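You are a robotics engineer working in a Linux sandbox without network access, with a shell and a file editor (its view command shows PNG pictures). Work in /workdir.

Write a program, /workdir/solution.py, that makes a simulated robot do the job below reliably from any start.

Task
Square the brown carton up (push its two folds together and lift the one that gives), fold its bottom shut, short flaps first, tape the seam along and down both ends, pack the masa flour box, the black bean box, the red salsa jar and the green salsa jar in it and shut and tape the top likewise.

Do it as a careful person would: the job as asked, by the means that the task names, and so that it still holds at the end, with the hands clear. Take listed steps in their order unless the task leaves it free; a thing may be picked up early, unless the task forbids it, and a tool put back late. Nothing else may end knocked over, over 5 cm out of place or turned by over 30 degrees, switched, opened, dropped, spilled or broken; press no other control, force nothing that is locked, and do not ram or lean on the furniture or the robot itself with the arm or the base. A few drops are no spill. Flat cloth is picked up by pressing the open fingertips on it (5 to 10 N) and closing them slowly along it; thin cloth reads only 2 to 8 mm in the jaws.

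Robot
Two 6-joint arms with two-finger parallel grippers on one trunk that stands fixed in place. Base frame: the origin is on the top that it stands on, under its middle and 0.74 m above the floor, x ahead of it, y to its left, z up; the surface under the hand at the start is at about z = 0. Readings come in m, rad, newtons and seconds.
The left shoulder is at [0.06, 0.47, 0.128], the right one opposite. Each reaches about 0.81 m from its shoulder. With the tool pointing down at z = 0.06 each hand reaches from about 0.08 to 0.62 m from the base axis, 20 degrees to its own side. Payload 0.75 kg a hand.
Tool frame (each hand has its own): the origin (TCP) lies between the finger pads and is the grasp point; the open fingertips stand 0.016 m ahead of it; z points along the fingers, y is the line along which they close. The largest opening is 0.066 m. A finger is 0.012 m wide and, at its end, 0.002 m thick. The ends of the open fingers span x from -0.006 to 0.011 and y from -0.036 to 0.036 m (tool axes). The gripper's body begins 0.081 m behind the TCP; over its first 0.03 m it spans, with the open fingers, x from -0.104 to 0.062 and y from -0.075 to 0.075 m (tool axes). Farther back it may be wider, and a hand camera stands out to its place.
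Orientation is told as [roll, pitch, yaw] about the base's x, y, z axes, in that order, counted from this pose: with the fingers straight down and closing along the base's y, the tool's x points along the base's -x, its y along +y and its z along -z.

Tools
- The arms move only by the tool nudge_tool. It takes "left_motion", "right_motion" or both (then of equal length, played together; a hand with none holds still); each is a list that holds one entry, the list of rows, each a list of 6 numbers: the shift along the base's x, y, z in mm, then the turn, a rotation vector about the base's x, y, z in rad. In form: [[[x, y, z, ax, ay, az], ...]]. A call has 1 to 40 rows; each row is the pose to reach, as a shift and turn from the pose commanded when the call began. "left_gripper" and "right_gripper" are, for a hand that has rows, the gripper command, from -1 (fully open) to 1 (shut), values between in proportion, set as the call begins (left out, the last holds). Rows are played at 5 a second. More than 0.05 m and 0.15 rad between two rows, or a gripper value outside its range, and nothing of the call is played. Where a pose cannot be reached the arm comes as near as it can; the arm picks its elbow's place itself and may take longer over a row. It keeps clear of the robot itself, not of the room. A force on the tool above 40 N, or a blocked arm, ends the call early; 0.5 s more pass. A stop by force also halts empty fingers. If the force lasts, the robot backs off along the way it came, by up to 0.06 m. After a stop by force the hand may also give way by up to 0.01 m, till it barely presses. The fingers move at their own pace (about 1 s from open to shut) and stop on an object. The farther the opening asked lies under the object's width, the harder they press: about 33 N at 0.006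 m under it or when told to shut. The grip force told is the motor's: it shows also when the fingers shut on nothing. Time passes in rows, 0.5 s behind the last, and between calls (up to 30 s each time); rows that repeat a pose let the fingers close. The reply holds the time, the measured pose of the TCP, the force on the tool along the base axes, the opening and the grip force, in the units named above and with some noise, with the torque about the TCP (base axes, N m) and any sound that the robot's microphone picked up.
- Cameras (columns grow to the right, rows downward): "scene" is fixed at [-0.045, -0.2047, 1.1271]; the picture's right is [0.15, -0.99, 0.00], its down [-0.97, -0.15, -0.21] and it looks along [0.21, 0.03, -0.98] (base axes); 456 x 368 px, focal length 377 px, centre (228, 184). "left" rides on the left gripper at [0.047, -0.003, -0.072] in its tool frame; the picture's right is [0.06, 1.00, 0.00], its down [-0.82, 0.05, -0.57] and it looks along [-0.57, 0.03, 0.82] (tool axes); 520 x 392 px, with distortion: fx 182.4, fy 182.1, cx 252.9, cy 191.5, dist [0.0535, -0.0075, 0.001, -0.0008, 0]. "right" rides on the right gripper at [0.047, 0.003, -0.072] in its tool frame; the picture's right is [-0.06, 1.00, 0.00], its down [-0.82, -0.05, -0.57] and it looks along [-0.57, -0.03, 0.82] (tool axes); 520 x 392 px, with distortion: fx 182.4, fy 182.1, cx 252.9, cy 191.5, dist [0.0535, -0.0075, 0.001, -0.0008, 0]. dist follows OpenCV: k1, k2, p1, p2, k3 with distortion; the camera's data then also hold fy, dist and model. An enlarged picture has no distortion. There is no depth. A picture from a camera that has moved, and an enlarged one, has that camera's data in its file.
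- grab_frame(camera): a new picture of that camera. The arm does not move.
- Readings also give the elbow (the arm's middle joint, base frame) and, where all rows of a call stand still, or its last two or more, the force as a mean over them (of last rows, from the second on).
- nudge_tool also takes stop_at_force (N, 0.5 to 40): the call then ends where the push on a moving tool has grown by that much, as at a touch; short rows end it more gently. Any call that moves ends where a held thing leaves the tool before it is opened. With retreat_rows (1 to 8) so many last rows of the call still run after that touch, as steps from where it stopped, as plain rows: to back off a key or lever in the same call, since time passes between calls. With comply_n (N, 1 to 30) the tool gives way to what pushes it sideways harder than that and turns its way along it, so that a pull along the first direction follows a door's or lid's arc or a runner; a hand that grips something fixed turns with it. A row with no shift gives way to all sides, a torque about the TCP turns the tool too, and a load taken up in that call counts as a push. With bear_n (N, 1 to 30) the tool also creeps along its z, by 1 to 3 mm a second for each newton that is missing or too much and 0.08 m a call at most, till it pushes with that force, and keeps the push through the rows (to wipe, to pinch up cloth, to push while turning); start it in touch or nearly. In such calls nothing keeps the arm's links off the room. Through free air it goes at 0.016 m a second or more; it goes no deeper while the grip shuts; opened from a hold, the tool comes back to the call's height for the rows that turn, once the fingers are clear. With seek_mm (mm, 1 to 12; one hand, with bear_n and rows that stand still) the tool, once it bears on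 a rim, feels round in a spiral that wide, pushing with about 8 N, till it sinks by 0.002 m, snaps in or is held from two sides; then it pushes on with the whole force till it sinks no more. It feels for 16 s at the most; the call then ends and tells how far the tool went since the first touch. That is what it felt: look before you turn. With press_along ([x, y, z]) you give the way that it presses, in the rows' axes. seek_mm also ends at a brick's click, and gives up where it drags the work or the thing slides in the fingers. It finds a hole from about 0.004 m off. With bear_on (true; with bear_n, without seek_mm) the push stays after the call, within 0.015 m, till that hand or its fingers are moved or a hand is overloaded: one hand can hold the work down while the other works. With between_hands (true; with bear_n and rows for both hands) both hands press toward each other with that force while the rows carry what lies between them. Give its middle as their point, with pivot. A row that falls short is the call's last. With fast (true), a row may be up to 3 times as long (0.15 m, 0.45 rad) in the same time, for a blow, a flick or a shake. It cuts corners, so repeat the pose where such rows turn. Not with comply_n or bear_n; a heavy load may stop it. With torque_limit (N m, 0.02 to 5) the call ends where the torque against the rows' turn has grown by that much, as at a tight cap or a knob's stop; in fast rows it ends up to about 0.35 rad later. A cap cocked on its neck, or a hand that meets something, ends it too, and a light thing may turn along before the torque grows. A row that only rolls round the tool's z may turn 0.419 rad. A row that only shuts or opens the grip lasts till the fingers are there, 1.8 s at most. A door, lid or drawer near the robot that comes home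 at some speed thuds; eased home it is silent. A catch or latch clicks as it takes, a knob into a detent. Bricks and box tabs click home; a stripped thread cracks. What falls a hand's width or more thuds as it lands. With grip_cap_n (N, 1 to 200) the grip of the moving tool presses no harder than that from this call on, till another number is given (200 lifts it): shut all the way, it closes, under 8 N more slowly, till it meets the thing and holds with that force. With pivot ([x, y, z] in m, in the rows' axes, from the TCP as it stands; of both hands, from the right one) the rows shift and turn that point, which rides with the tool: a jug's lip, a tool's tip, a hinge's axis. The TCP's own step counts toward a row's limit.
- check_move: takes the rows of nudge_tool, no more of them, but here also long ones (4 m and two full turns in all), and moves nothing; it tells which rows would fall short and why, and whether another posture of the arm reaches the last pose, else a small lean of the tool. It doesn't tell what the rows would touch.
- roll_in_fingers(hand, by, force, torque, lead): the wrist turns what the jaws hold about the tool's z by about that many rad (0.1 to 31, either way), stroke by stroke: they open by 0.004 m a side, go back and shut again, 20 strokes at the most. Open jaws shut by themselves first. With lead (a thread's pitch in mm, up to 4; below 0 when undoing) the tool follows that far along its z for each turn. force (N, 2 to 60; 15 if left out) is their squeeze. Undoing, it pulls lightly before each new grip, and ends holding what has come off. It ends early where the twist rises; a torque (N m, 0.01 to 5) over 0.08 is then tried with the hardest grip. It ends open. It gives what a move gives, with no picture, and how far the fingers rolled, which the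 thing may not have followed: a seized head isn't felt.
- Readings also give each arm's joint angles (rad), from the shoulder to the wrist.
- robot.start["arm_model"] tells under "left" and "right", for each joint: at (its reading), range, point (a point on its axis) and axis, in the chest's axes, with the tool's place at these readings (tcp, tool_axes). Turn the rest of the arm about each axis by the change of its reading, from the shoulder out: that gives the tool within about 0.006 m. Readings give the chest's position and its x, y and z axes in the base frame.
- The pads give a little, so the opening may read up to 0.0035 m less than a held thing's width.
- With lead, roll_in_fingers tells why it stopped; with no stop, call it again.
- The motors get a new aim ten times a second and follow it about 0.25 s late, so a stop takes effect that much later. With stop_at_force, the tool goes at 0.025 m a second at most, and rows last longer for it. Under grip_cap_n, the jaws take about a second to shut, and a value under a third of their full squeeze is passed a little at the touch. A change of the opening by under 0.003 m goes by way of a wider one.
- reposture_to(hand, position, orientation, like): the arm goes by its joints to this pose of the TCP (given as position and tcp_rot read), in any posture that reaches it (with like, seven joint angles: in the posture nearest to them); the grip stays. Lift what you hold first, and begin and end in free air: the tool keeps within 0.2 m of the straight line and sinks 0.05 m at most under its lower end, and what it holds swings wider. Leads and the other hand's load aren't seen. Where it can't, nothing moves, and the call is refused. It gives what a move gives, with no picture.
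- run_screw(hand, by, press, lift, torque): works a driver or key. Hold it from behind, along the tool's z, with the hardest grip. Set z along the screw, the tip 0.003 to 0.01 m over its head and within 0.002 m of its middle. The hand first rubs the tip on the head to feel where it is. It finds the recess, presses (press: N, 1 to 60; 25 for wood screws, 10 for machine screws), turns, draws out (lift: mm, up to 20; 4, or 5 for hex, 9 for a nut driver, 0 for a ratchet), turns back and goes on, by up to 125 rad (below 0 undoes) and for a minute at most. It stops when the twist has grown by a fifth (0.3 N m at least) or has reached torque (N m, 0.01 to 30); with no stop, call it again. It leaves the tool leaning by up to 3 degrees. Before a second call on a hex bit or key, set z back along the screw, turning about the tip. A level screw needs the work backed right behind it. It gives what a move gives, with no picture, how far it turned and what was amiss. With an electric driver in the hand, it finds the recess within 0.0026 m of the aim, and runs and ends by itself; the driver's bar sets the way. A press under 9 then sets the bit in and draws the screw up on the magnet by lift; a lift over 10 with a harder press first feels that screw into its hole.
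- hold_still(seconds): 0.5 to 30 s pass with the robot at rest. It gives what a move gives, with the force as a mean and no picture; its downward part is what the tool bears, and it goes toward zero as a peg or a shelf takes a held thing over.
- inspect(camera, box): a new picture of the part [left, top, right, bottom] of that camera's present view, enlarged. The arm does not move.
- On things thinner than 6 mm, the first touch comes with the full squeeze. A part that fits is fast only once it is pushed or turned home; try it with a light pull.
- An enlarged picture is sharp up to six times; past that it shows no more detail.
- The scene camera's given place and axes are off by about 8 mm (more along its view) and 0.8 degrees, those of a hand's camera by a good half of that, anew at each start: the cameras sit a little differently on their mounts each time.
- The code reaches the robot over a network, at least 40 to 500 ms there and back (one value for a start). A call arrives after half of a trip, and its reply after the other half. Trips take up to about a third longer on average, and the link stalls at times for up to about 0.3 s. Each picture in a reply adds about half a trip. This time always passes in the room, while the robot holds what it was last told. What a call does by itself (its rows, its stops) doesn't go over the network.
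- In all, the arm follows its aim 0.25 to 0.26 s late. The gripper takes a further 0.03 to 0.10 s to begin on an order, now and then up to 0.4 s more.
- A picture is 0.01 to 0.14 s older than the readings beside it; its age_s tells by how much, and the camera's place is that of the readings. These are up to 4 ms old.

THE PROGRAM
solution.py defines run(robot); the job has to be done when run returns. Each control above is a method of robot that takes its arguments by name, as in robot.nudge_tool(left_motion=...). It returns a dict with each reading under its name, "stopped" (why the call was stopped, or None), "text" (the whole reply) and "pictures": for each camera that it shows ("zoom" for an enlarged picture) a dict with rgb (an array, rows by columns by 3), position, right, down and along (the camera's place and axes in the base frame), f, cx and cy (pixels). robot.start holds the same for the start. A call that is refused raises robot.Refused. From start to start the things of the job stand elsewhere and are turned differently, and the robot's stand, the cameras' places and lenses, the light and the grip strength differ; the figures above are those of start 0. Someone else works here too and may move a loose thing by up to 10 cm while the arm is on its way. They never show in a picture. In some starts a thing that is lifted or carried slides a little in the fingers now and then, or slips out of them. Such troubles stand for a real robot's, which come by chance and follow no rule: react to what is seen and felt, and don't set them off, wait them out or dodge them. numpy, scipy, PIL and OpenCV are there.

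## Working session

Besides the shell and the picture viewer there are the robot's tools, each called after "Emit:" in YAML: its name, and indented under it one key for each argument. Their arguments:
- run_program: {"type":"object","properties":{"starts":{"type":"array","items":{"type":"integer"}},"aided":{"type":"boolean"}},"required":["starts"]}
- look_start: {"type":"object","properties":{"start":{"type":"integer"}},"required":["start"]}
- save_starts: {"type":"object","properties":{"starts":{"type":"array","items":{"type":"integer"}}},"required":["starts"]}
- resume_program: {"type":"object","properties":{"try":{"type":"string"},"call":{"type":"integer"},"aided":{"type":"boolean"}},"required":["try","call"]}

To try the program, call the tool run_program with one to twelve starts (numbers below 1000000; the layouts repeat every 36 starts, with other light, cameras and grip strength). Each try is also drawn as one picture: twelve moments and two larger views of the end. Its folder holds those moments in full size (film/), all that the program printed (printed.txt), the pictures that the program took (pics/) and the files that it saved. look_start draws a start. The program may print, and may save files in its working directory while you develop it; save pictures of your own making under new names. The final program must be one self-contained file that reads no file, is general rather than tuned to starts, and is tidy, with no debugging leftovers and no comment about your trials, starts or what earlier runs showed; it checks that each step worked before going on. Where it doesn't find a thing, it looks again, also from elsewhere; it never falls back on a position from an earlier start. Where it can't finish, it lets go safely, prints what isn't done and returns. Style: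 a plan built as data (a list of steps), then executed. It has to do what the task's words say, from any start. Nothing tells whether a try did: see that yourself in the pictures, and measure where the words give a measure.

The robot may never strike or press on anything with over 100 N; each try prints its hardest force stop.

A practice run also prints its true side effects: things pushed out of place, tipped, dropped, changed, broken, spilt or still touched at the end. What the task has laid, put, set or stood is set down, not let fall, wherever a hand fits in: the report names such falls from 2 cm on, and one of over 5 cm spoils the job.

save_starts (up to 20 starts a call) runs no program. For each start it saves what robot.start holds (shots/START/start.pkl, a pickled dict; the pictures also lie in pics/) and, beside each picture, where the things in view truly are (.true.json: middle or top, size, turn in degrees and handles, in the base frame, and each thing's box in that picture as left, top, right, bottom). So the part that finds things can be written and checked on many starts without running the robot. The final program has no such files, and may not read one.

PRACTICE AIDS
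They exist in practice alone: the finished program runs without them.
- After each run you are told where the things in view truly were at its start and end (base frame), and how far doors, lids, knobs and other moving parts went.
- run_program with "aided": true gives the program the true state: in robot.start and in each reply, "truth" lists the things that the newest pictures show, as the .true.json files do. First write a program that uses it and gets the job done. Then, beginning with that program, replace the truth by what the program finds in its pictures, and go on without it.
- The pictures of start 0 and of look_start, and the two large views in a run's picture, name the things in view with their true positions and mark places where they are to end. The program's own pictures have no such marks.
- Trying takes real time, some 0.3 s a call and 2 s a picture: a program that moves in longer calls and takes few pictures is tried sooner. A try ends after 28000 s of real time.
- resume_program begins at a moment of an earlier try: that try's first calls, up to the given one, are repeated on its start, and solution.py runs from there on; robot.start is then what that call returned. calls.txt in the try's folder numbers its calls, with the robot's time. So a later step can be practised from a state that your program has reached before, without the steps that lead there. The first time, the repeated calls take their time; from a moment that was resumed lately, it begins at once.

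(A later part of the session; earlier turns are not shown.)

Emit:
run_program:
  starts: [16,40,53,42,15,17,12,6]
  aided: true

```text
start 16: the program ran to its end; ended at 1389 s after 765 calls; force stops 0; side effects: none; picture: runs/089_start16/film.png
truly, at the start (base frame, m): masa flour box middle [0.346, -0.14, 0.038], turned 103.0 degrees; brown carton inside top [0.038, -0.266, 0.079], turned -81.0 degrees; black bean box middle [0.239, 0.041, 0.033], turned -162.0 degrees; red salsa jar middle [0.044, -0.085, 0.036], turned -89.0 degrees; green salsa jar middle [0.331, -0.004, 0.036], turned 170.0 degrees; red tape gun middle [0.325, -0.411, 0.029], turned -84.0 degrees; brown carton back top flap middle [0.194, -0.392, 0.011], turned to 0.0 degrees (shut 90.0, open 0.0); brown carton back wall middle [0.107, -0.407, 0.011], turned to 178.0 degrees (shut 90.0, open 0.0); brown carton front top flap middle [0.17, -0.244, 0.002], turned to 0.0 degrees (shut 90.0, open 0.0); brown carton left top flap middle [0.161, -0.215, 0.008], turned to 0.0 degrees (shut 90.0, open 0.0); brown carton back bottom flap middle [0.019, -0.421, 0.011], turned to 0.0 degrees (shut 90.0, open 0.0); carton leaflet middle [0.571, -0.289, 0.133], turned -76.0 degrees; brown carton left wall middle [0.078, -0.229, 0.008], turned to 2.0 degrees (shut 90.0, open 0.0); brown carton front bottom flap middle [-0.005, -0.273, 0.002], turned to 0.0 degrees (shut 90.0, open 0.0); brown carton left bottom flap middle [-0.006, -0.243, 0.008], turned to 0.0 degrees (shut 90.0, open 0.0)
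truly, at the end (base frame, m): green salsa jar middle [0.202, -0.035, 0.043], turned -19.0 degrees; red tape gun middle [0.325, -0.404, 0.029], turned -83.0 degrees; brown carton front top flap middle [0.218, 0.054, 0.103], turned to 90.1 degrees (shut 90.0, open 0.0); carton leaflet middle [0.571, -0.289, 0.133], turned -76.0 degrees; brown carton back top flap middle [0.248, -0.017, 0.103], turned to 90.3 degrees (shut 90.0, open 0.0); brown carton left top flap middle [0.169, -0.008, 0.099], turned to 90.0 degrees (shut 90.0, open 0.0); brown carton back wall middle [0.262, -0.052, 0.052], turned to 90.2 degrees (shut 90.0, open 0.0); brown carton left wall middle [0.134, -0.022, 0.052], turned to 89.8 degrees (shut 90.0, open 0.0)
truly, parts that move: brown carton back top flap turns from 90 (shut) to 0 (open) degrees: 0 at the start, -81.1 to 90.3 on the way, 90.3 at the end; brown carton back wall turns from 90 (shut) to 0 (open) degrees: 178 at the start, 45 to 178 on the way, 90.2 at the end; brown carton front top flap turns from 90 (shut) to 0 (open) degrees: 0 at the start, -82.9 to 90.7 on the way, 90.1 at the end; brown carton left top flap turns from 90 (shut) to 0 (open) degrees: 0 at the start, -38.9 to 104.3 on the way, 90 at the end; brown carton back bottom flap turns from 90 (shut) to 0 (open) degrees: 0 at the start, -0.8 to 91 on the way, 90 at the end; brown carton left wall turns from 90 (shut) to 0 (open) degrees: 2 at the start, 2 to 135 on the way, 89.8 at the end; brown carton front bottom flap turns from 90 (shut) to 0 (open) degrees: 0 at the start, -0.7 to 90.3 on the way, 90 at the end; brown carton left bottom flap turns from 90 (shut) to 0 (open) degrees: 0 at the start, 0 to 105.3 on the way, 89.7 at the end
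Could not pack the red salsa jar: a move ended early (stopped in row 5 (left hand): the held thing left the tool; the commanded pose is now the measured one).
Could not pack the green salsa jar: a move ended early (stopped in row 1 (left hand): the held thing left the tool; the commanded pose is now the measured one).
ok 765 1389.2

start 40: the program ran to its end; ended at 1657 s after 785 calls; force stops 1, the hardest at 41 N; side effects: none; picture: runs/089_start40/film.png
truly, at the start (base frame, m): masa flour box middle [0.286, -0.074, 0.038], turned 124.0 degrees; brown carton inside top [0.052, -0.245, 0.079], turned -90.0 degrees; black bean box middle [0.337, -0.205, 0.033], turned -3.0 degrees; red salsa jar middle [0.184, 0.087, 0.036], turned 50.0 degrees; green salsa jar middle [0.148, -0.031, 0.036], turned -75.0 degrees; red tape gun middle [0.315, -0.443, 0.029], turned -86.0 degrees; brown carton back top flap middle [0.186, -0.395, 0.011], turned to 0.0 degrees (shut 90.0, open 0.0); carton leaflet middle [0.531, -0.3, 0.133], turned -90.0 degrees; brown carton back wall middle [0.097, -0.395, 0.011], turned to 178.0 degrees (shut 90.0, open 0.0); brown carton front top flap middle [0.186, -0.245, 0.002], turned to 0.0 degrees (shut 90.0, open 0.0); brown carton left top flap middle [0.182, -0.215, 0.008], turned to 0.0 degrees (shut 90.0, open 0.0); brown carton back bottom flap middle [0.008, -0.395, 0.011], turned to 0.0 degrees (shut 90.0, open 0.0)
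truly, at the end (base frame, m): brown carton middle [0.213, 0.085, 0.052], turned 22.0 degrees; masa flour box middle [0.281, 0.054, 0.045], turned 21.0 degrees; brown carton inside top [0.242, 0.014, 0.008], turned 22.0 degrees; black bean box middle [0.185, 0.012, 0.04], turned 22.0 degrees; red salsa jar middle [0.296, -0.004, 0.043], turned -131.0 degrees; green salsa jar middle [0.213, -0.036, 0.043], turned 110.0 degrees; red tape gun middle [0.315, -0.448, 0.029], turned -84.0 degrees; brown carton front top flap middle [0.227, 0.049, 0.103], turned to 90.1 degrees (shut 90.0, open 0.0); brown carton right top flap middle [0.306, 0.039, 0.099], turned to 90.0 degrees (shut 90.0, open 0.0); carton leaflet middle [0.531, -0.3, 0.133], turned -90.0 degrees; brown carton front bottom flap middle [0.227, 0.049, 0.002], turned to 90.0 degrees (shut 90.0, open 0.0); brown carton back top flap middle [0.257, -0.022, 0.103], turned to 90.3 degrees (shut 90.0, open 0.0); brown carton left top flap middle [0.178, -0.012, 0.099], turned to 90.0 degrees (shut 90.0, open 0.0); brown carton right bottom flap middle [0.306, 0.039, 0.005], turned to 89.7 degrees (shut 90.0, open 0.0); brown carton back wall middle [0.272, -0.057, 0.052], turned to 90.5 degrees (shut 90.0, open 0.0); brown carton left wall middle [0.143, -0.027, 0.052], turned to 89.5 degrees (shut 90.0, open 0.0)
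truly, parts that move: brown carton back top flap turns from 90 (shut) to 0 (open) degrees: 0 at the start, -80.9 to 90.3 on the way, 90.3 at the end; brown carton back wall turns from 90 (shut) to 0 (open) degrees: 178 at the start, 45 to 178 on the way, 90.5 at the end; brown carton front top flap turns from 90 (shut) to 0 (open) degrees: 0 at the start, -82.9 to 91 on the way, 90.1 at the end; brown carton left top flap turns from 90 (shut) to 0 (open) degrees: 0 at the start, -40.3 to 104.3 on the way, 90 at the end; brown carton back bottom flap turns from 90 (shut) to 0 (open) degrees: 0 at the start, -0.5 to 91.2 on the way, 90 at the end; brown carton left wall turns from 90 (shut) to 0 (open) degrees: 2 at the start, 2 to 135 on the way, 89.5 at the end; brown carton front bottom flap turns from 90 (shut) to 0 (open) degrees: 0 at the start, -6.3 to 90.3 on the way, 90 at the end; brown carton left bottom flap turns from 90 (shut) to 0 (open) degrees: 0 at the start, 0 to 114.2 on the way, 89.7 at the end
Could not shut the bottom: the right flap is not shut.
Could not shut the top: a move ended early (stopped in row 28 (right hand): the force on the tool passed its limit at 41 N (the readings are from after the stop); the commanded pose is now the measured one).
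ok 785 1657.0

start 53: the program ran to its end; ended at 1433 s after 728 calls; force stops 0; side effects: none; picture: runs/089_start53/film.png
truly, at the start (base frame, m): masa flour box middle [0.302, -0.113, 0.038], turned 38.0 degrees; brown carton inside top [0.002, -0.195, 0.079], turned -90.0 degrees; black bean box middle [0.257, 0.129, 0.033], turned 61.0 degrees; red salsa jar middle [0.136, -0.005, 0.036], turned 74.0 degrees; green salsa jar middle [0.171, 0.116, 0.036], turned -176.0 degrees; red tape gun middle [0.265, -0.393, 0.029], turned -86.0 degrees; carton leaflet middle [0.481, -0.25, 0.133], turned -90.0 degrees; brown carton back top flap middle [0.136, -0.345, 0.011], turned to 0.0 degrees (shut 90.0, open 0.0); brown carton back wall middle [0.047, -0.345, 0.011], turned to 178.0 degrees (shut 90.0, open 0.0); brown carton front top flap middle [0.136, -0.195, 0.002], turned to 0.0 degrees (shut 90.0, open 0.0); brown carton left top flap middle [0.132, -0.165, 0.008], turned to 0.0 degrees (shut 90.0, open 0.0)
truly, at the end (base frame, m): brown carton middle [0.2, 0.088, 0.052], turned 22.0 degrees; brown carton inside top [0.23, 0.017, 0.008], turned 22.0 degrees; red tape gun middle [0.268, -0.396, 0.029], turned -85.0 degrees; brown carton front top flap middle [0.215, 0.052, 0.103], turned to 90.1 degrees (shut 90.0, open 0.0); carton leaflet middle [0.481, -0.25, 0.133], turned -90.0 degrees; brown carton right wall middle [0.329, 0.057, 0.052], turned to 89.7 degrees (shut 90.0, open 0.0); brown carton front bottom flap middle [0.215, 0.052, 0.002], turned to 90.0 degrees (shut 90.0, open 0.0); brown carton back top flap middle [0.245, -0.019, 0.103], turned to 90.3 degrees (shut 90.0, open 0.0); brown carton left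 top flap middle [0.166, -0.009, 0.099], turned to 90.0 degrees (shut 90.0, open 0.0); brown carton right bottom flap middle [0.293, 0.043, 0.005], turned to 89.7 degrees (shut 90.0, open 0.0); brown carton back wall middle [0.259, -0.054, 0.052], turned to 90.3 degrees (shut 90.0, open 0.0); brown carton left wall middle [0.131, -0.024, 0.052], turned to 89.7 degrees (shut 90.0, open 0.0)
truly, parts that move: brown carton back top flap turns from 90 (shut) to 0 (open) degrees: 0 at the start, -80.9 to 90.3 on the way, 90.3 at the end; brown carton back wall turns from 90 (shut) to 0 (open) degrees: 178 at the start, 45 to 178 on the way, 90.3 at the end; brown carton front top flap turns from 90 (shut) to 0 (open) degrees: 0 at the start, -82.3 to 90.9 on the way, 90.1 at the end; brown carton left top flap turns from 90 (shut) to 0 (open) degrees: 0 at the start, -39.4 to 104.3 on the way, 90 at the end; brown carton back bottom flap turns from 90 (shut) to 0 (open) degrees: 0 at the start, -0.3 to 91 on the way, 90 at the end; brown carton left wall turns from 90 (shut) to 0 (open) degrees: 2 at the start, 2 to 135 on the way, 89.7 at the end; brown carton front bottom flap turns from 90 (shut) to 0 (open) degrees: 0 at the start, -2.5 to 90.3 on the way, 90 at the end; brown carton left bottom flap turns from 90 (shut) to 0 (open) degrees: 0 at the start, 0 to 104.2 on the way, 89.7 at the end
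Could not shut the bottom: the right flap is not shut.
ok 728 1432.4

start 42: the program ran to its end; ended at 1740 s after 784 calls; force stops 0; side effects: none; picture: runs/089_start42/film.png
truly, at the start (base frame, m): masa flour box middle [0.25, -0.184, 0.038], turned -104.0 degrees; brown carton inside top [0.002, -0.263, 0.079], turned -95.0 degrees; black bean box middle [0.305, -0.28, 0.033], turned -4.0 degrees; red salsa jar middle [0.148, 0.073, 0.036], turned 179.0 degrees; green salsa jar middle [0.015, -0.109, 0.036], turned -179.0 degrees; carton leaflet middle [0.479, -0.291, 0.133], turned -89.0 degrees; red tape gun middle [0.278, -0.497, 0.029], turned -81.0 degrees; brown carton back top flap middle [0.122, -0.425, 0.011], turned to 0.0 degrees (shut 90.0, open 0.0); brown carton front top flap middle [0.135, -0.275, 0.002], turned to 0.0 degrees (shut 90.0, open 0.0); brown carton left top flap middle [0.134, -0.245, 0.008], turned to 0.0 degrees (shut 90.0, open 0.0); brown carton back wall middle [0.033, -0.417, 0.011], turned to 178.0 degrees (shut 90.0, open 0.0)
truly, at the end (base frame, m): red tape gun middle [0.276, -0.503, 0.029], turned -82.0 degrees; carton leaflet middle [0.479, -0.291, 0.133], turned -89.0 degrees; brown carton front top flap middle [0.211, 0.058, 0.103], turned to 90.1 degrees (shut 90.0, open 0.0); brown carton back top flap middle [0.242, -0.013, 0.103], turned to 90.3 degrees (shut 90.0, open 0.0); brown carton left top flap middle [0.163, -0.005, 0.099], turned to 90.0 degrees (shut 90.0, open 0.0); brown carton back wall middle [0.257, -0.048, 0.052], turned to 90.2 degrees (shut 90.0, open 0.0); brown carton left wall middle [0.129, -0.021, 0.052], turned to 89.8 degrees (shut 90.0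, open 0.0)
truly, parts that move: brown carton back top flap turns from 90 (shut) to 0 (open) degrees: 0 at the start, -81.5 to 90.3 on the way, 90.3 at the end; brown carton front top flap turns from 90 (shut) to 0 (open) degrees: 0 at the start, -84.6 to 90.9 on the way, 90.1 at the end; brown carton left top flap turns from 90 (shut) to 0 (open) degrees: 0 at the start, -39.8 to 104.4 on the way, 90 at the end; brown carton back wall turns from 90 (shut) to 0 (open) degrees: 178 at the start, 45 to 178 on the way, 90.2 at the end; brown carton left wall turns from 90 (shut) to 0 (open) degrees: 2 at the start, 2 to 135 on the way, 89.8 at the end; brown carton back bottom flap turns from 90 (shut) to 0 (open) degrees: 0 at the start, -0.5 to 90.8 on the way, 90 at the end; brown carton front bottom flap turns from 90 (shut) to 0 (open) degrees: 0 at the start, -1.9 to 90.3 on the way, 90 at the end; brown carton left bottom flap turns from 90 (shut) to 0 (open) degrees: 0 at the start, 0 to 98.6 on the way, 89.7 at the end
ok 784 1740.2

start 15: the program ran to its end; ended at 1384 s after 743 calls; force stops 0; side effects: none; picture: runs/089_start15/film.png
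truly, at the start (base frame, m): masa flour box middle [0.293, -0.026, 0.038], turned 36.0 degrees; brown carton inside top [0.028, -0.247, 0.079], turned -108.0 degrees; black bean box middle [0.33, -0.18, 0.033], turned 165.0 degrees; red salsa jar middle [0.167, -0.005, 0.036], turned 108.0 degrees; green salsa jar middle [0.149, 0.11, 0.036], turned -12.0 degrees; red tape gun middle [0.284, -0.395, 0.029], turned -82.0 degrees; carton leaflet middle [0.485, -0.303, 0.133], turned -91.0 degrees; brown carton back top flap middle [0.11, -0.43, 0.011], turned to 0.0 degrees (shut 90.0, open 0.0); brown carton front top flap middle [0.155, -0.287, 0.002], turned to 0.0 degrees (shut 90.0, open 0.0); brown carton left top flap middle [0.161, -0.257, 0.008], turned to 0.0 degrees (shut 90.0, open 0.0); brown carton back wall middle [0.025, -0.403, 0.011], turned to 178.0 degrees (shut 90.0, open 0.0); brown carton left wall middle [0.08, -0.232, 0.008], turned to 2.0 degrees (shut 90.0, open 0.0)
truly, at the end (base frame, m): brown carton middle [0.204, 0.085, 0.052], turned 21.0 degrees; brown carton inside top [0.231, 0.014, 0.008], turned 21.0 degrees; red tape gun middle [0.286, -0.398, 0.029], turned -82.0 degrees; carton leaflet middle [0.485, -0.303, 0.133], turned -91.0 degrees; brown carton front top flap middle [0.218, 0.05, 0.103], turned to 90.1 degrees (shut 90.0, open 0.0); brown carton right wall middle [0.333, 0.052, 0.052], turned to 88.1 degrees (shut 90.0, open 0.0); brown carton front bottom flap middle [0.218, 0.05, 0.002], turned to 90.0 degrees (shut 90.0, open 0.0); brown carton left top flap middle [0.169, -0.009, 0.099], turned to 90.0 degrees (shut 90.0, open 0.0); brown carton back top flap middle [0.249, -0.021, 0.103], turned to 90.3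 degrees (shut 90.0, open 0.0); brown carton right bottom flap middle [0.298, 0.038, 0.005], turned to 89.7 degrees (shut 90.0, open 0.0); brown carton back wall middle [0.263, -0.057, 0.052], turned to 91.9 degrees (shut 90.0, open 0.0)
truly, parts that move: brown carton back top flap turns from 90 (shut) to 0 (open) degrees: 0 at the start, -81.8 to 90.3 on the way, 90.3 at the end; brown carton front top flap turns from 90 (shut) to 0 (open) degrees: 0 at the start, -84.4 to 90.7 on the way, 90.1 at the end; brown carton left top flap turns from 90 (shut) to 0 (open) degrees: 0 at the start, -41.3 to 104.4 on the way, 90 at the end; brown carton back wall turns from 90 (shut) to 0 (open) degrees: 178 at the start, 45 to 178 on the way, 91.9 at the end; brown carton left wall turns from 90 (shut) to 0 (open) degrees: 2 at the start, 2 to 135 on the way, 88.1 at the end; brown carton back bottom flap turns from 90 (shut) to 0 (open) degrees: 0 at the start, 0 to 90.8 on the way, 90 at the end; brown carton front bottom flap turns from 90 (shut) to 0 (open) degrees: 0 at the start, -6 to 90.3 on the way, 90 at the end; brown carton left bottom flap turns from 90 (shut) to 0 (open) degrees: 0 at the start, 0 to 114.2 on the way, 89.7 at the end
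Could not shut the bottom: the right flap is not shut.
ok 743 1383.9

start 17: the program ran to its end; ended at 1333 s after 735 calls; force stops 0; side effects: none; picture: runs/089_start17/film.png
truly, at the start (base frame, m): masa flour box middle [0.302, -0.113, 0.038], turned 38.0 degrees; brown carton inside top [0.002, -0.195, 0.079], turned -90.0 degrees; black bean box middle [0.257, 0.129, 0.033], turned 61.0 degrees; red salsa jar middle [0.136, -0.005, 0.036], turned 74.0 degrees; green salsa jar middle [0.171, 0.116, 0.036], turned -176.0 degrees; red tape gun middle [0.265, -0.393, 0.029], turned -86.0 degrees; carton leaflet middle [0.481, -0.25, 0.133], turned -90.0 degrees; brown carton back top flap middle [0.136, -0.345, 0.011], turned to 0.0 degrees (shut 90.0, open 0.0)
truly, at the end (base frame, m): brown carton middle [0.201, 0.085, 0.052], turned 23.0 degrees; red tape gun middle [0.265, -0.395, 0.029], turned -86.0 degrees; brown carton front top flap middle [0.215, 0.05, 0.103], turned to 90.1 degrees (shut 90.0, open 0.0); carton leaflet middle [0.481, -0.25, 0.133], turned -90.0 degrees; brown carton right wall middle [0.329, 0.055, 0.052], turned to 89.8 degrees (shut 90.0, open 0.0); brown carton front bottom flap middle [0.215, 0.05, 0.002], turned to 90.0 degrees (shut 90.0, open 0.0); brown carton back top flap middle [0.245, -0.021, 0.103], turned to 90.3 degrees (shut 90.0, open 0.0); brown carton left top flap middle [0.167, -0.012, 0.099], turned to 90.0 degrees (shut 90.0, open 0.0); brown carton right bottom flap middle [0.294, 0.041, 0.005], turned to 89.7 degrees (shut 90.0, open 0.0); brown carton back wall middle [0.26, -0.057, 0.052], turned to 90.2 degrees (shut 90.0, open 0.0); brown carton left wall middle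 [0.132, -0.027, 0.052], turned to 89.8 degrees (shut 90.0, open 0.0)
truly, parts that move: brown carton back top flap turns from 90 (shut) to 0 (open) degrees: 0 at the start, -80.5 to 90.3 on the way, 90.3 at the end; brown carton back wall turns from 90 (shut) to 0 (open) degrees: 178 at the start, 45 to 178 on the way, 90.2 at the end; brown carton front top flap turns from 90 (shut) to 0 (open) degrees: 0 at the start, -82 to 90.9 on the way, 90.1 at the end; brown carton left top flap turns from 90 (shut) to 0 (open) degrees: 0 at the start, -39.1 to 104.3 on the way, 90 at the end; brown carton back bottom flap turns from 90 (shut) to 0 (open) degrees: 0 at the start, -0.1 to 90.5 on the way, 90 at the end; brown carton left wall turns from 90 (shut) to 0 (open) degrees: 2 at the start, 2 to 135 on the way, 89.8 at the end; brown carton front bottom flap turns from 90 (shut) to 0 (open) degrees: 0 at the start, -1.6 to 90.3 on the way, 90 at the end; brown carton left bottom flap turns from 90 (shut) to 0 (open) degrees: 0 at the start, 0 to 98.5 on the way, 89.7 at the end
Could not tape the bottom seam and one end: a move ended early (stopped in row 8 (right hand): the held thing left the tool; the commanded pose is now the measured one).
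ok 735 1333.4

start 12: the program ran to its end; ended at 1318 s after 691 calls; force stops 0; side effects: none; picture: runs/089_start12/film.png
truly, at the start (base frame, m): masa flour box middle [0.329, 0.057, 0.038], turned -37.0 degrees; brown carton inside top [0.04, -0.238, 0.079], turned -96.0 degrees; black bean box middle [0.274, -0.071, 0.033], turned -43.0 degrees; red salsa jar middle [0.225, 0.136, 0.036], turned -159.0 degrees; green salsa jar middle [0.134, -0.01, 0.036], turned 113.0 degrees; red tape gun middle [0.286, -0.384, 0.029], turned -83.0 degrees; carton leaflet middle [0.502, -0.249, 0.133], turned -96.0 degrees; brown carton back top flap middle [0.156, -0.402, 0.011], turned to 0.0 degrees (shut 90.0, open 0.0); brown carton front top flap middle [0.173, -0.253, 0.002], turned to 0.0 degrees (shut 90.0, open 0.0); brown carton back wall middle [0.068, -0.392, 0.011], turned to 178.0 degrees (shut 90.0, open 0.0); brown carton left top flap middle [0.172, -0.222, 0.008], turned to 0.0 degrees (shut 90.0, open 0.0); brown carton left wall middle [0.088, -0.213, 0.008], turned to 2.0 degrees (shut 90.0, open 0.0)
truly, at the end (base frame, m): red tape gun middle [0.289, -0.393, 0.029], turned -83.0 degrees; brown carton front top flap middle [0.221, 0.051, 0.103], turned to 90.1 degrees (shut 90.0, open 0.0); carton leaflet middle [0.502, -0.249, 0.133], turned -96.0 degrees; brown carton back top flap middle [0.249, -0.021, 0.103], turned to 90.3 degrees (shut 90.0, open 0.0); brown carton left top flap middle [0.171, -0.01, 0.099], turned to 90.0 degrees (shut 90.0, open 0.0); brown carton back wall middle [0.263, -0.057, 0.052], turned to 90.2 degrees (shut 90.0, open 0.0); brown carton left wall middle [0.136, -0.024,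 0.052], turned to 89.8 degrees (shut 90.0, open 0.0)
truly, parts that move: brown carton back top flap turns from 90 (shut) to 0 (open) degrees: 0 at the start, -81.7 to 90.3 on the way, 90.3 at the end; brown carton front top flap turns from 90 (shut) to 0 (open) degrees: 0 at the start, -84.1 to 90.7 on the way, 90.1 at the end; brown carton back wall turns from 90 (shut) to 0 (open) degrees: 178 at the start, 45 to 178 on the way, 90.2 at the end; brown carton left top flap turns from 90 (shut) to 0 (open) degrees: 0 at the start, -41.3 to 104.4 on the way, 90 at the end; brown carton left wall turns from 90 (shut) to 0 (open) degrees: 2 at the start, 2 to 135 on the way, 89.8 at the end; brown carton back bottom flap turns from 90 (shut) to 0 (open) degrees: 0 at the start, 0 to 90.5 on the way, 90 at the end; brown carton front bottom flap turns from 90 (shut) to 0 (open) degrees: 0 at the start, -2.6 to 90.3 on the way, 90 at the end; brown carton left bottom flap turns from 90 (shut) to 0 (open) degrees: 0 at the start, 0 to 104.3 on the way, 89.7 at the end
ok 691 1317.7

start 6: the program ran to its end; ended at 1669 s after 766 calls; force stops 0; side effects: none; picture: runs/089_start6/film.png
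truly, at the start (base frame, m): masa flour box middle [0.25, -0.184, 0.038], turned -104.0 degrees; brown carton inside top [0.002, -0.263, 0.079], turned -95.0 degrees; black bean box middle [0.305, -0.28, 0.033], turned -4.0 degrees; red salsa jar middle [0.148, 0.073, 0.036], turned 179.0 degrees; green salsa jar middle [0.015, -0.109, 0.036], turned -179.0 degrees; carton leaflet middle [0.479, -0.291, 0.133], turned -89.0 degrees; brown carton left top flap middle [0.134, -0.245, 0.008], turned to 0.0 degrees (shut 90.0, open 0.0); brown carton front top flap middle [0.135, -0.275, 0.002], turned to 0.0 degrees (shut 90.0, open 0.0); red tape gun middle [0.278, -0.497, 0.029], turned -81.0 degrees; brown carton back top flap middle [0.121, -0.425, 0.011], turned to 0.0 degrees (shut 90.0, open 0.0); brown carton left wall middle [0.049, -0.237, 0.008], turned to 2.0 degrees (shut 90.0, open 0.0); brown carton back wall middle [0.033, -0.417, 0.011], turned to 178.0 degrees (shut 90.0, open 0.0)
truly, at the end (base frame, m): red tape gun middle [0.276, -0.501, 0.029], turned -81.0 degrees; carton leaflet middle [0.479, -0.291, 0.133], turned -89.0 degrees; brown carton front top flap middle [0.209, 0.056, 0.103], turned to 90.1 degrees (shut 90.0, open 0.0); brown carton back top flap middle [0.241, -0.015, 0.103], turned to 90.3 degrees (shut 90.0, open 0.0); brown carton left top flap middle [0.162, -0.007, 0.099], turned to 90.0 degrees (shut 90.0, open 0.0); brown carton back wall middle [0.256, -0.05, 0.052], turned to 90.3 degrees (shut 90.0, open 0.0); brown carton left wall middle [0.127, -0.022, 0.052], turned to 89.7 degrees (shut 90.0, open 0.0)
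truly, parts that move: brown carton left top flap turns from 90 (shut) to 0 (open) degrees: 0 at the start, -39.3 to 104.4 on the way, 90 at the end; brown carton front top flap turns from 90 (shut) to 0 (open) degrees: 0 at the start, -84.8 to 91 on the way, 90.1 at the end; brown carton back top flap turns from 90 (shut) to 0 (open) degrees: 0 at the start, -84.2 to 90.3 on the way, 90.3 at the end; brown carton left wall turns from 90 (shut) to 0 (open) degrees: 2 at the start, 2 to 135 on the way, 89.7 at the end; brown carton back wall turns from 90 (shut) to 0 (open) degrees: 178 at the start, 45 to 178 on the way, 90.3 at the end; brown carton back bottom flap turns from 90 (shut) to 0 (open) degrees: 0 at the start, -0.3 to 90.5 on the way, 90 at the end; brown carton front bottom flap turns from 90 (shut) to 0 (open) degrees: 0 at the start, -2.1 to 90.3 on the way, 90 at the end; brown carton left bottom flap turns from 90 (shut) to 0 (open) degrees: 0 at the start, 0 to 99 on the way, 89.7 at the end
ok 766 1669.0
```

```bash
cd /workdir; ls; ls runs | tail -12; ls runs/089_start40 | head -50; cat mk.sh; wc dev/*.py
```

```text
__pycache__
calh.py
dev
dry.py
ed.py
f2.py
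fitarm.py
lg.sh
lib.py
mk.sh
mont.py
off.py
offcal.py
pics
pr.sh
rec.py
runs
shots
solution.py
start0
tmp
truthlib.py
087_start42
087_start53
087_start6
088_start42
089_start12
089_start15
089_start16
089_start17
089_start40
089_start42
089_start53
089_start6
calls.txt
ck0.pkl
ck117.pkl
ck203.pkl
ck212.pkl
ck290.pkl
ck350.pkl
ck357.pkl
ck40.pkl
ck429.pkl
ck436.pkl
ck463.pkl
ck493.pkl
ck512.pkl
ck527.pkl
ck53.pkl
ck544.pkl
ck562.pkl
ck641.pkl
ck700.pkl
ck707.pkl
ck776.pkl
ck783.pkl
ck785.pkl
fail240_left.png
fail240_right.png
fail240_scene.png
fail577_left.png
fail577_right.png
fail577_scene.png
film
film.png
log.txt
pics
printed.txt
solution.py
#!/bin/bash
# mk.sh [dev files...]: with no arguments the final program is built
cd /workdir/dev
if [ $# = 0 ]; then cat $(cat parts.txt) > ../solution.py; else cat $(cat parts.txt) dbg.py "$@" > ../solution.py; fi
python3 -m py_compile ../solution.py
   194   1339   9869 dev/calib.py
    33    223   1467 dev/cam.py
    38    172   1542 dev/collect.py
   209   1429  11335 dev/dbg.py
    21    184   1114 dev/e13.py
     4      4     49 dev/go.py
   186    793   5007 dev/kin.py
    90    424   3477 dev/plan.py
   273   1515  12482 dev/rig.py
   118    837   6458 dev/see.py
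    76    528   3792 dev/space.py
   394   2406  18407 dev/steps.py
   328   1921  14754 dev/steps2.py
   321   2145  16786 dev/things.py
    17    113    941 dev/x1.py
    24     96    865 dev/x2.py
   102    671   4349 dev/xh.py
  2428  14800 112694 total
```

```bash
cd /workdir; cat dev/steps2.py
```

```text
def turn_over(job):
    """Holds the carton by its long walls and turns it onto its taped bottom."""
    C = job.carton
    s = C[:3, 1]

    def held(level, roll, dip, half=0.076, force=8):
        turns = [rot(s, rad(roll + lead)) @ aim(d, Z) @ ry(rad(-dip)) for d, lead in ((-s, 25), (s, 0))]
        return clamp(job, vec(*C[:2, 3], level) - 0.012 * rot(s, rad(roll))[:, 2], s, half, turns, force)

    way = [held(ON_FLAPS, 0, 15, 0.11, 0), held(ON_FLAPS, 0, 15), *[held(0.185, roll, 0) for roll in range(0, 181, 30)],
           held(0.085, 180, -15), held(ON_BOTTOM - 0.003, 180, -15), held(ON_BOTTOM, 180, -15, 0.1, 0)]
    job.travel_both(way)
    job.settle(job.left, job.right)
    job.move_both(way[1], speed=0.04)
    job.move_both(*way[2:-2], speed=0.1)
    job.move_both(*way[-2:], speed=0.05)
    job.note_carton(flat(ground(C), ON_BOTTOM), (0, 0, 0, 0))


def spread(job, names):
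    """Bends two facing flaps outward, so that they leave room for the hand."""
    C = job.carton
    back, tilts, end = (Y, (15, 22), -90) if 'left' in names else (-X, (0, 15), -52)

    def pushed(angle, up=0.0):
        return [C @ tips(on_flap(name, angle, 0.058, -0.006) + up * Z, aim(rot(np.cross(FLAPS[name][0], Z), rad(tilt)) @ -Z, back))
                for name, tilt in zip(names, tilts)]

    way = [pushed(20, 0.04)] + [pushed(angle) for angle in np.linspace(20, end, 8)]
    job.travel_both(way)
    job.settle(job.left, job.right)
    job.move_both(*way[1:], speed=0.06)
    job.move_both(*way[-2:2:-1], way[0])
    job.note_carton(C, [0.4 * end if name in names else angle for name, angle in job.flaps.items()])


def open_wide(job):
    """Bends all four top flaps outward."""
    for names, least in ((('left', 'right'), -25), (('far', 'near'), -6)):
        if max(job.flaps[name] for name in names) > least:
            job.rest()
            spread(job, names)
    job.see_carton()
    if max(job.flaps['left'], job.flaps['right']) > -25:
        raise Trouble('the long flaps do not stay open')


# ---- Shutting ----

def fold_short_flaps(job):
    """Folds a short flap in with a finger of each hand; the left hand then holds both down."""
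    left, right, C = job.left, job.right, job.carton

    def far(angle, up=0.0):
        radius, y = np.interp(angle, (15, 55), (0.06, 0.069)), np.interp(angle, (15, 42), (0.01, 0.027))
        return C @ finger(on_flap('far', angle, radius, 0.001) + (0, y, up - 0.001), slant(-Y, np.interp(angle, (15, 70), (76, 90))), X)

    def near(angle, up=0.0):
        radius, spin = np.interp(angle, (-10, 40), (0.058, 0.035)), np.interp(angle, (-40, 10), (-22, 0))
        return C @ finger(on_flap('near', angle, radius, 0.001) + (0, -0.038, up - 0.001), slant(heading(rad(90 + spin)), 90), X)

    if min(job.flaps['far'], job.flaps['near']) < 70:
        angles = [(-42, -45), (-25, -27), (-10, -10), (15, 10), (42, 35)]
        angles = [a for a in angles if a[0] > min(job.flaps['far'], job.flaps['near']) - 36] or angles[-1:]
        way = [(far(angles[0][0], 0.04), near(angles[0][1] - 5, 0.05))] + [(far(a), near(b)) for a, b in angles]
        # The first stroke breaks the creases; in the second, easier one the fingers slide to their places.
        way += [(far(55), near(55)), (far(70), near(75, -0.002)), (far(82), near(96, -0.006)), (far(90, -0.014), near(96, -0.008))] * 2
        job.travel_both(way)
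        job.settle(left, right)
        job.move_both(way[1], speed=0.05)
        if max(arm.T[2, 3] - T[2, 3] for arm, T in zip((left, right), way[1])) > 0.008:
            raise Trouble('a finger came down on a short flap')
        job.move_both(*way[2:], speed=0.05)
        job.move(right, *[shift(near(90, up), -back * C[:3, 0]) for up, back in ((0.006, 0.008), (0.012, 0.03), (0.06, 0.045))])
    elif job.flaps['left'] < 12:
        job.travel(left, far(90, 0.1), far(90), gap=OPEN)
        job.settle(left)
    else:
        return
    job.move(left, far(90, -0.03), speed=0.05)
    if left.T[2, 3] > far(90, 0.005)[2, 3]:
        raise Trouble('the short flaps are not shut')
    job.note_carton(C, (90, 90, job.flaps['right'], job.flaps['left']))
    job.pressed = True


def fold_long_flaps(job):
    """Folds the right flap over the short ones; the right hand then straddles that edge while the left flap is folded."""
    left, right, C = job.left, job.right, job.carton
    if min(job.flaps['right'], job.flaps['left']) > 35:
        return

    def pushed(name, angle, radius, dip, x):
        return C @ tips(on_flap(name, angle, radius, 0.004) + (x, 0, -0.001), slant(FLAPS[name][0], dip))

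    def sweep(name):
        return np.linspace(max(job.flaps[name] - 28, -72), 100, 14)

    def astride(spin, tilt, up=0.0):
        d = rz(rad(-spin)) @ -X
        R = rot(np.cross(d, Z), rad(tilt)) @ rz(rad(-spin)) @ slant(Y, 90)
        return C @ finger(vec(-0.024, -0.024, TOP + up), R, d)

    def held_down(poses, force):
        return [right.pressing(T, -force * Z) for T in poses]

    way = [pushed('right', angle, np.interp(angle, (45, 90), (0.062, 0.051)), 18, 0.01) for angle in sweep('right')]
    upright = [pushed('right', 90, 0.051, dip, 0.01) for dip in (18, 42, 66, 90)]
    upright += [astride(spin, tilt) for spin, tilt in ((10, -4), (40, -4), (75, -4), (90, 5), (90, 36))]
    job.travel(right, shift(way[0], -0.02 * C[:3, 1]), *way, *upright, gap=OPEN)
    job.move(right, *way, *held_down(upright[:1], 10), speed=0.06)
    if right.T[2, 3] - upright[0][2, 3] > 0.015:
        raise Trouble('the right flap is not shut')
    job.note_carton(C, (90, 90, 90, job.flaps['left']))
    if job.pressed:
        job.move(left, shift(left.aimed, 0.06 * Z), shift(left.aimed, 0.125 * Z + 0.03 * C[:3, 1]))
        job.pressed = False
    way = [pushed('left', angle, 0.062, 61, -0.02) for angle in sweep('left')]
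    beside = shift(way[0], 0.02 * C[:3, 1])
    job.travel(left, shift(beside, 0.06 * Z + 0.05 * C[:3, 1]), beside, *way, gap=OPEN)
    job.move(right, *held_down(upright, 8), *held_down(upright[-1:], 13), speed=0.08, spin=0.5)
    job.move(left, shift(beside, 0.05 * Z), beside, speed=0.1)
    job.move(left, *way, speed=0.06)
    job.move(left, *way[:-8:-2], shift(way[-7], 0.04 * Z + 0.04 * C[:3, 1]))
    job.move(right, *[shift(astride(90, 36, up), -out * C[:3, 1]) for up, out in ((0.015, 0.003), (0.045, 0.02), (0.075, 0.06))], speed=0.08)
    job.note_carton(C, (87, 87, 48, 48))


def hold_seam(job):
    """Presses the long flaps shut with the left hand, and looks that they are."""
    if job.pressed:
        return
    bring_to_spot(job, 1.25)
    if min(job.flaps['near'], job.flaps['far']) < 65 or min(job.flaps.values()) < 25:
        raise Trouble('a flap stands open')
    press_seam(job, -0.055)
    job.see_carton([job.right])
    if min(job.flaps.values()) < 70 or abs(at(inv(job.carton), job.left.T[:3, 3])[1]) > 0.018:
        raise Trouble('the long flaps are not shut')


def press_seam(job, x):
    """Presses the two left fingertips on the long flaps, one on each side of the seam."""
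    arm, C = job.left, job.carton
    R = aim(rot(Y, rad(-7)) @ -Z, X) if x < 0 else aim(-Z, -X)
    aside = FLAP / 2 * (np.sin(rad(job.flaps['right'])) - np.sin(rad(job.flaps['left'])))
    way = [C @ tips(vec(x, y, TOP + up), rot(X, rad(-tilt)) @ R) for y, up, tilt in ((aside, 0.07, 16), (aside, 0.045, 9), (0, -0.001, 0))]
    job.travel(arm, *way, gap=OPEN)
    job.settle(arm)
    job.move(arm, way[1], arm.pressing(way[2], -16 * Z), speed=0.06)
    if abs(arm.T[2, 3] - way[2][2, 3]) > 0.01:
        raise Trouble('the long flaps are not shut')
    job.note_carton(C, (90, 90, 90, 90))
    job.pressed = True


def leave_seam(job):
    arm, start = job.left, job.left.T
    job.move(arm, shift(start, 0.01 * Z), speed=0.05)
    job.move(arm, *[shift(start, job.carton[:3, :3] @ by) for by in ((0, 0.01, 0.04), (0.018, 0.07, 0.055), (0.03, 0.18, 0.08))])
    job.pressed = False


# ---- Taping ----

# Where the roller lands, in the carton's frame; the way that the card faces there; how the handle leans.
SEAM = [(vec(min(x, 0.091), 0, 0.066), Z, np.interp(x, (-0.1, 0.02, 0.1), (30, -5, 5))) for x in 0.09625 - 0.0175 * np.arange(12)]
WALL = [(vec(-0.123, 0, z), -X, lean) for z, lean in ((0.04, 95), (0.023, 93), (0.005, 90))]


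def gun_at(job, p, lean):
    """The tool pose that has the roller at p, and the handle leaning toward the near end by some degrees."""
    # At the near wall the wrist is near the end of its travel, the more so when the gun has swung between the fingers.
    yaw = np.interp(lean, (35, 60), (0, np.clip(job.gun_grip[0, 2] + 0.09, 0, 0.26)))
    R = rz(yaw) @ ry(rad(-lean)) @ np.column_stack([-Z, X, -Y])
    return job.carton @ pose(p + (-0.02 * yaw, 0.005, 0), R) @ shift(job.gun_grip, -job.felt * X)


def gun_way(job, G):
    """Tool poses that tip the lying gun up over its roller's edge and bring it, hanging, beside the carton."""
    edge = pose(at(G, (0.012, 0, -0.029)))
    way = [shift(edge, up * Z) @ pose(0, rot(G[:3, 1], rad(angle))) @ inv(edge) @ G @ job.gun_grip
           for angle, up in ((0, 0), (15, 0.002), (30, 0.002), (45, 0.003), (60, 0.01))]
    beside = gun_at(job, vec(0.02, -0.15, 0.15 - job.carton[2, 3]), 0)
    return way + [shift(blend(way[-1], beside, 0.25), 0.015 * Z), beside]


def locate_gun(job):
    """Looks at the lying gun from above its handle."""
    arm = job.right
    job.gun_grip, job.gun_seen, job.felt = GUN_GRIP, np.zeros(5), 0.0
    for _ in range(4):
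        G = job.places['gun']
        job.travel(arm, shift(G @ GUN_GRIP, 0.08 * Z), *gun_way(job, G), gap=0.05)
        if not job.see_gun():
            job.search('the tape gun', G[:3, 3], job.find_gun, [arm])
        elif apart(job.places['gun'] @ GUN_GRIP, G @ GUN_GRIP)[0] < 0.012:
            break
    else:
        raise Trouble('the tape gun is not where it was')
    # A gun that somebody has moved belongs where it now lies; a short way may also be the flat carton's doing.
    if gun_is_out(job) and not job.gun_dropped:
        job.gun_home = blend(job.gun_home, job.places['gun'], 1 if gun_is_out(job, 2) else 0.5)


def gun_is_out(job, slack=1):
    distance, angle = apart(job.places['gun'] @ pose(GUN_MIDDLE), job.gun_home @ pose(GUN_MIDDLE))
    return distance > 0.03 * slack or angle > rad(20) * slack


def raise_gun(job):
    """Grips the gun's handle and raises it."""
    arm, G = job.right, job.places['gun']
    way = gun_way(job, G)
    job.move(arm, shift(way[0], 0.04 * Z))
    job.settle(arm)
    job.move(arm, way[0], speed=0.08)
    job.grip(arm, 0)
    check_gun(job)
    job.see_gun_grip()
    job.forget('gun', 'handle')
    arm.holds, arm.burden = 'gun', vec(-0.06, 0, 0, 0.3)
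    job.move(arm, *way[1:5], speed=0.1)
    arm.burden = vec(-0.06, 0, 0, 0.45)
    job.move(arm, *way[5:])


def check_gun(job):
    if not 0.017 < job.right.gap < 0.03:
        raise Trouble('the tape gun is not between the fingers')


def dab(job, p, normal, lean):
    """Presses the roller down on one place until tape is heard to come off the roll; False if it never is."""
    arm, along = job.right, np.cross(normal, Y)
    for force, aside, ahead in ((7, 0, 0), (9, 0, 0.004), (10, -0.007, -0.004), (10, 0.007, 0)):
        spot, roller, facing = p + aside * Y + ahead * along, inv(job.gun_grip)[:3, 3], job.carton[:3, :3] @ normal
        touch = gun_at(job, spot, lean)
        on = arm.pressing(touch, -force * facing, roller)
        job.move(arm, shift(touch, 0.007 * facing), on, on, speed=0.06, spin=0.4)
        if np.linalg.norm(np.cross((arm.T - on)[:3, 3], facing)) > 0.012 and normal[2]:
            job.move(arm, shift(arm.T, 0.04 * Z), speed=0.06)
            raise Trouble('the roller has run off the carton')
        # Where the roller is held up tells how much longer the gun is than it looks.
        heard, early = job.heard, (at(arm.T, roller) - at(touch, roller)) @ facing + 0.002
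        job.felt = np.clip(job.felt + early, -0.012, 0.018)
        job.move(arm, gun_at(job, spot + 0.007 * normal, lean), speed=0.06)
        check_gun(job)
        if 'rip' in heard + job.heard:
            return True
        job.see_gun_grip()
    return False


def lay(job, landings):
    """Sticks the tape down on a row of places, of which one may be missed."""
    misses = 0
    for landing in landings:
        misses += not dab(job, *landing)
        if misses > 1:
            raise Trouble('the tape does not stick')


def guide(job, *stops, speed=0.06):
    """Takes the roller through places (x, z, lean) over the seam, or (x, z, lean, y) beside it."""
    job.see_gun_grip()
    job.move(job.right, *[gun_at(job, vec(x, sum(y), z), lean) for x, z, lean, *y in stops], speed=speed, spin=0.5)


def tape_seam(job):
    """Lays a strip along the seam; the left hand makes way and then holds the carton behind the gun."""
    guide(job, (0.06, 0.085, 0, -0.13), (0.091, 0.085, 4, -0.03), speed=0.1)
    guide(job, (0.091, 0.08, 4))
    lay(job, SEAM[:5])
    leave_seam(job)
    job.see_gun_grip()
    lay(job, SEAM[5:])
    press_seam(job, 0.06)


def overlap(job):
    """Starts a second strip on the end of the first."""
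    guide(job, (-0.062, 0.085, 19, -0.13), (-0.062, 0.082, 19), speed=0.1)
    job.see_gun_grip()
    lay(job, SEAM[-3:])


def tape_near_end(job):
    """Takes the strip down the near wall, tears it off, and looks that it holds."""
    guide(job, (-0.1, 0.075, 35), (-0.129, 0.073, 60), (-0.131, 0.045, 95))
    lay(job, WALL)
    guide(job, (-0.135, 0.005, 75), (-0.145, 0.003, 30), (-0.16, 0.003, 15), (-0.16, 0.05, 15, -0.12))
    if 'snap' not in job.heard:
        raise Trouble('the tape was not heard to part')
    guide(job, (-0.1, 0.06, 10, -0.15), speed=0.1)
    leave_seam(job)
    job.see_carton([job.left])
    if min(job.flaps.values()) < 70:
        raise Trouble('the tape does not hold the flaps')


def swap_ends(job):
    """Counts the far end as the near one, so that the carton has half a turn to go to its spot."""
    job.note_carton(job.carton @ pose(0, rz(np.pi)), job.flaps.values())


def put_gun_back(job):
    """Lays the gun down where it belongs."""
    arm = job.right
    if not arm.holds:
        locate_gun(job)
        if not gun_is_out(job):
            return
        raise_gun(job)
    job.travel(arm, *gun_way(job, job.gun_home)[:3:-1])
    job.see_gun_grip()
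    way = gun_way(job, shift(job.gun_home, 0.001 * Z))
    job.move(arm, *way[:3:-1])
    arm.burden = vec(-0.06, 0, 0, 0.3)
    job.move(arm, *way[3::-1], speed=0.08)
    release(job, arm, 0.05)
    job.note_gun(job.gun_home)
    job.move(arm, shift(way[0], 0.08 * Z))
    job.gun_dropped = not job.see_gun() or gun_is_out(job)
    if job.gun_dropped:
        raise Trouble('the tape gun does not lie in its place')
```

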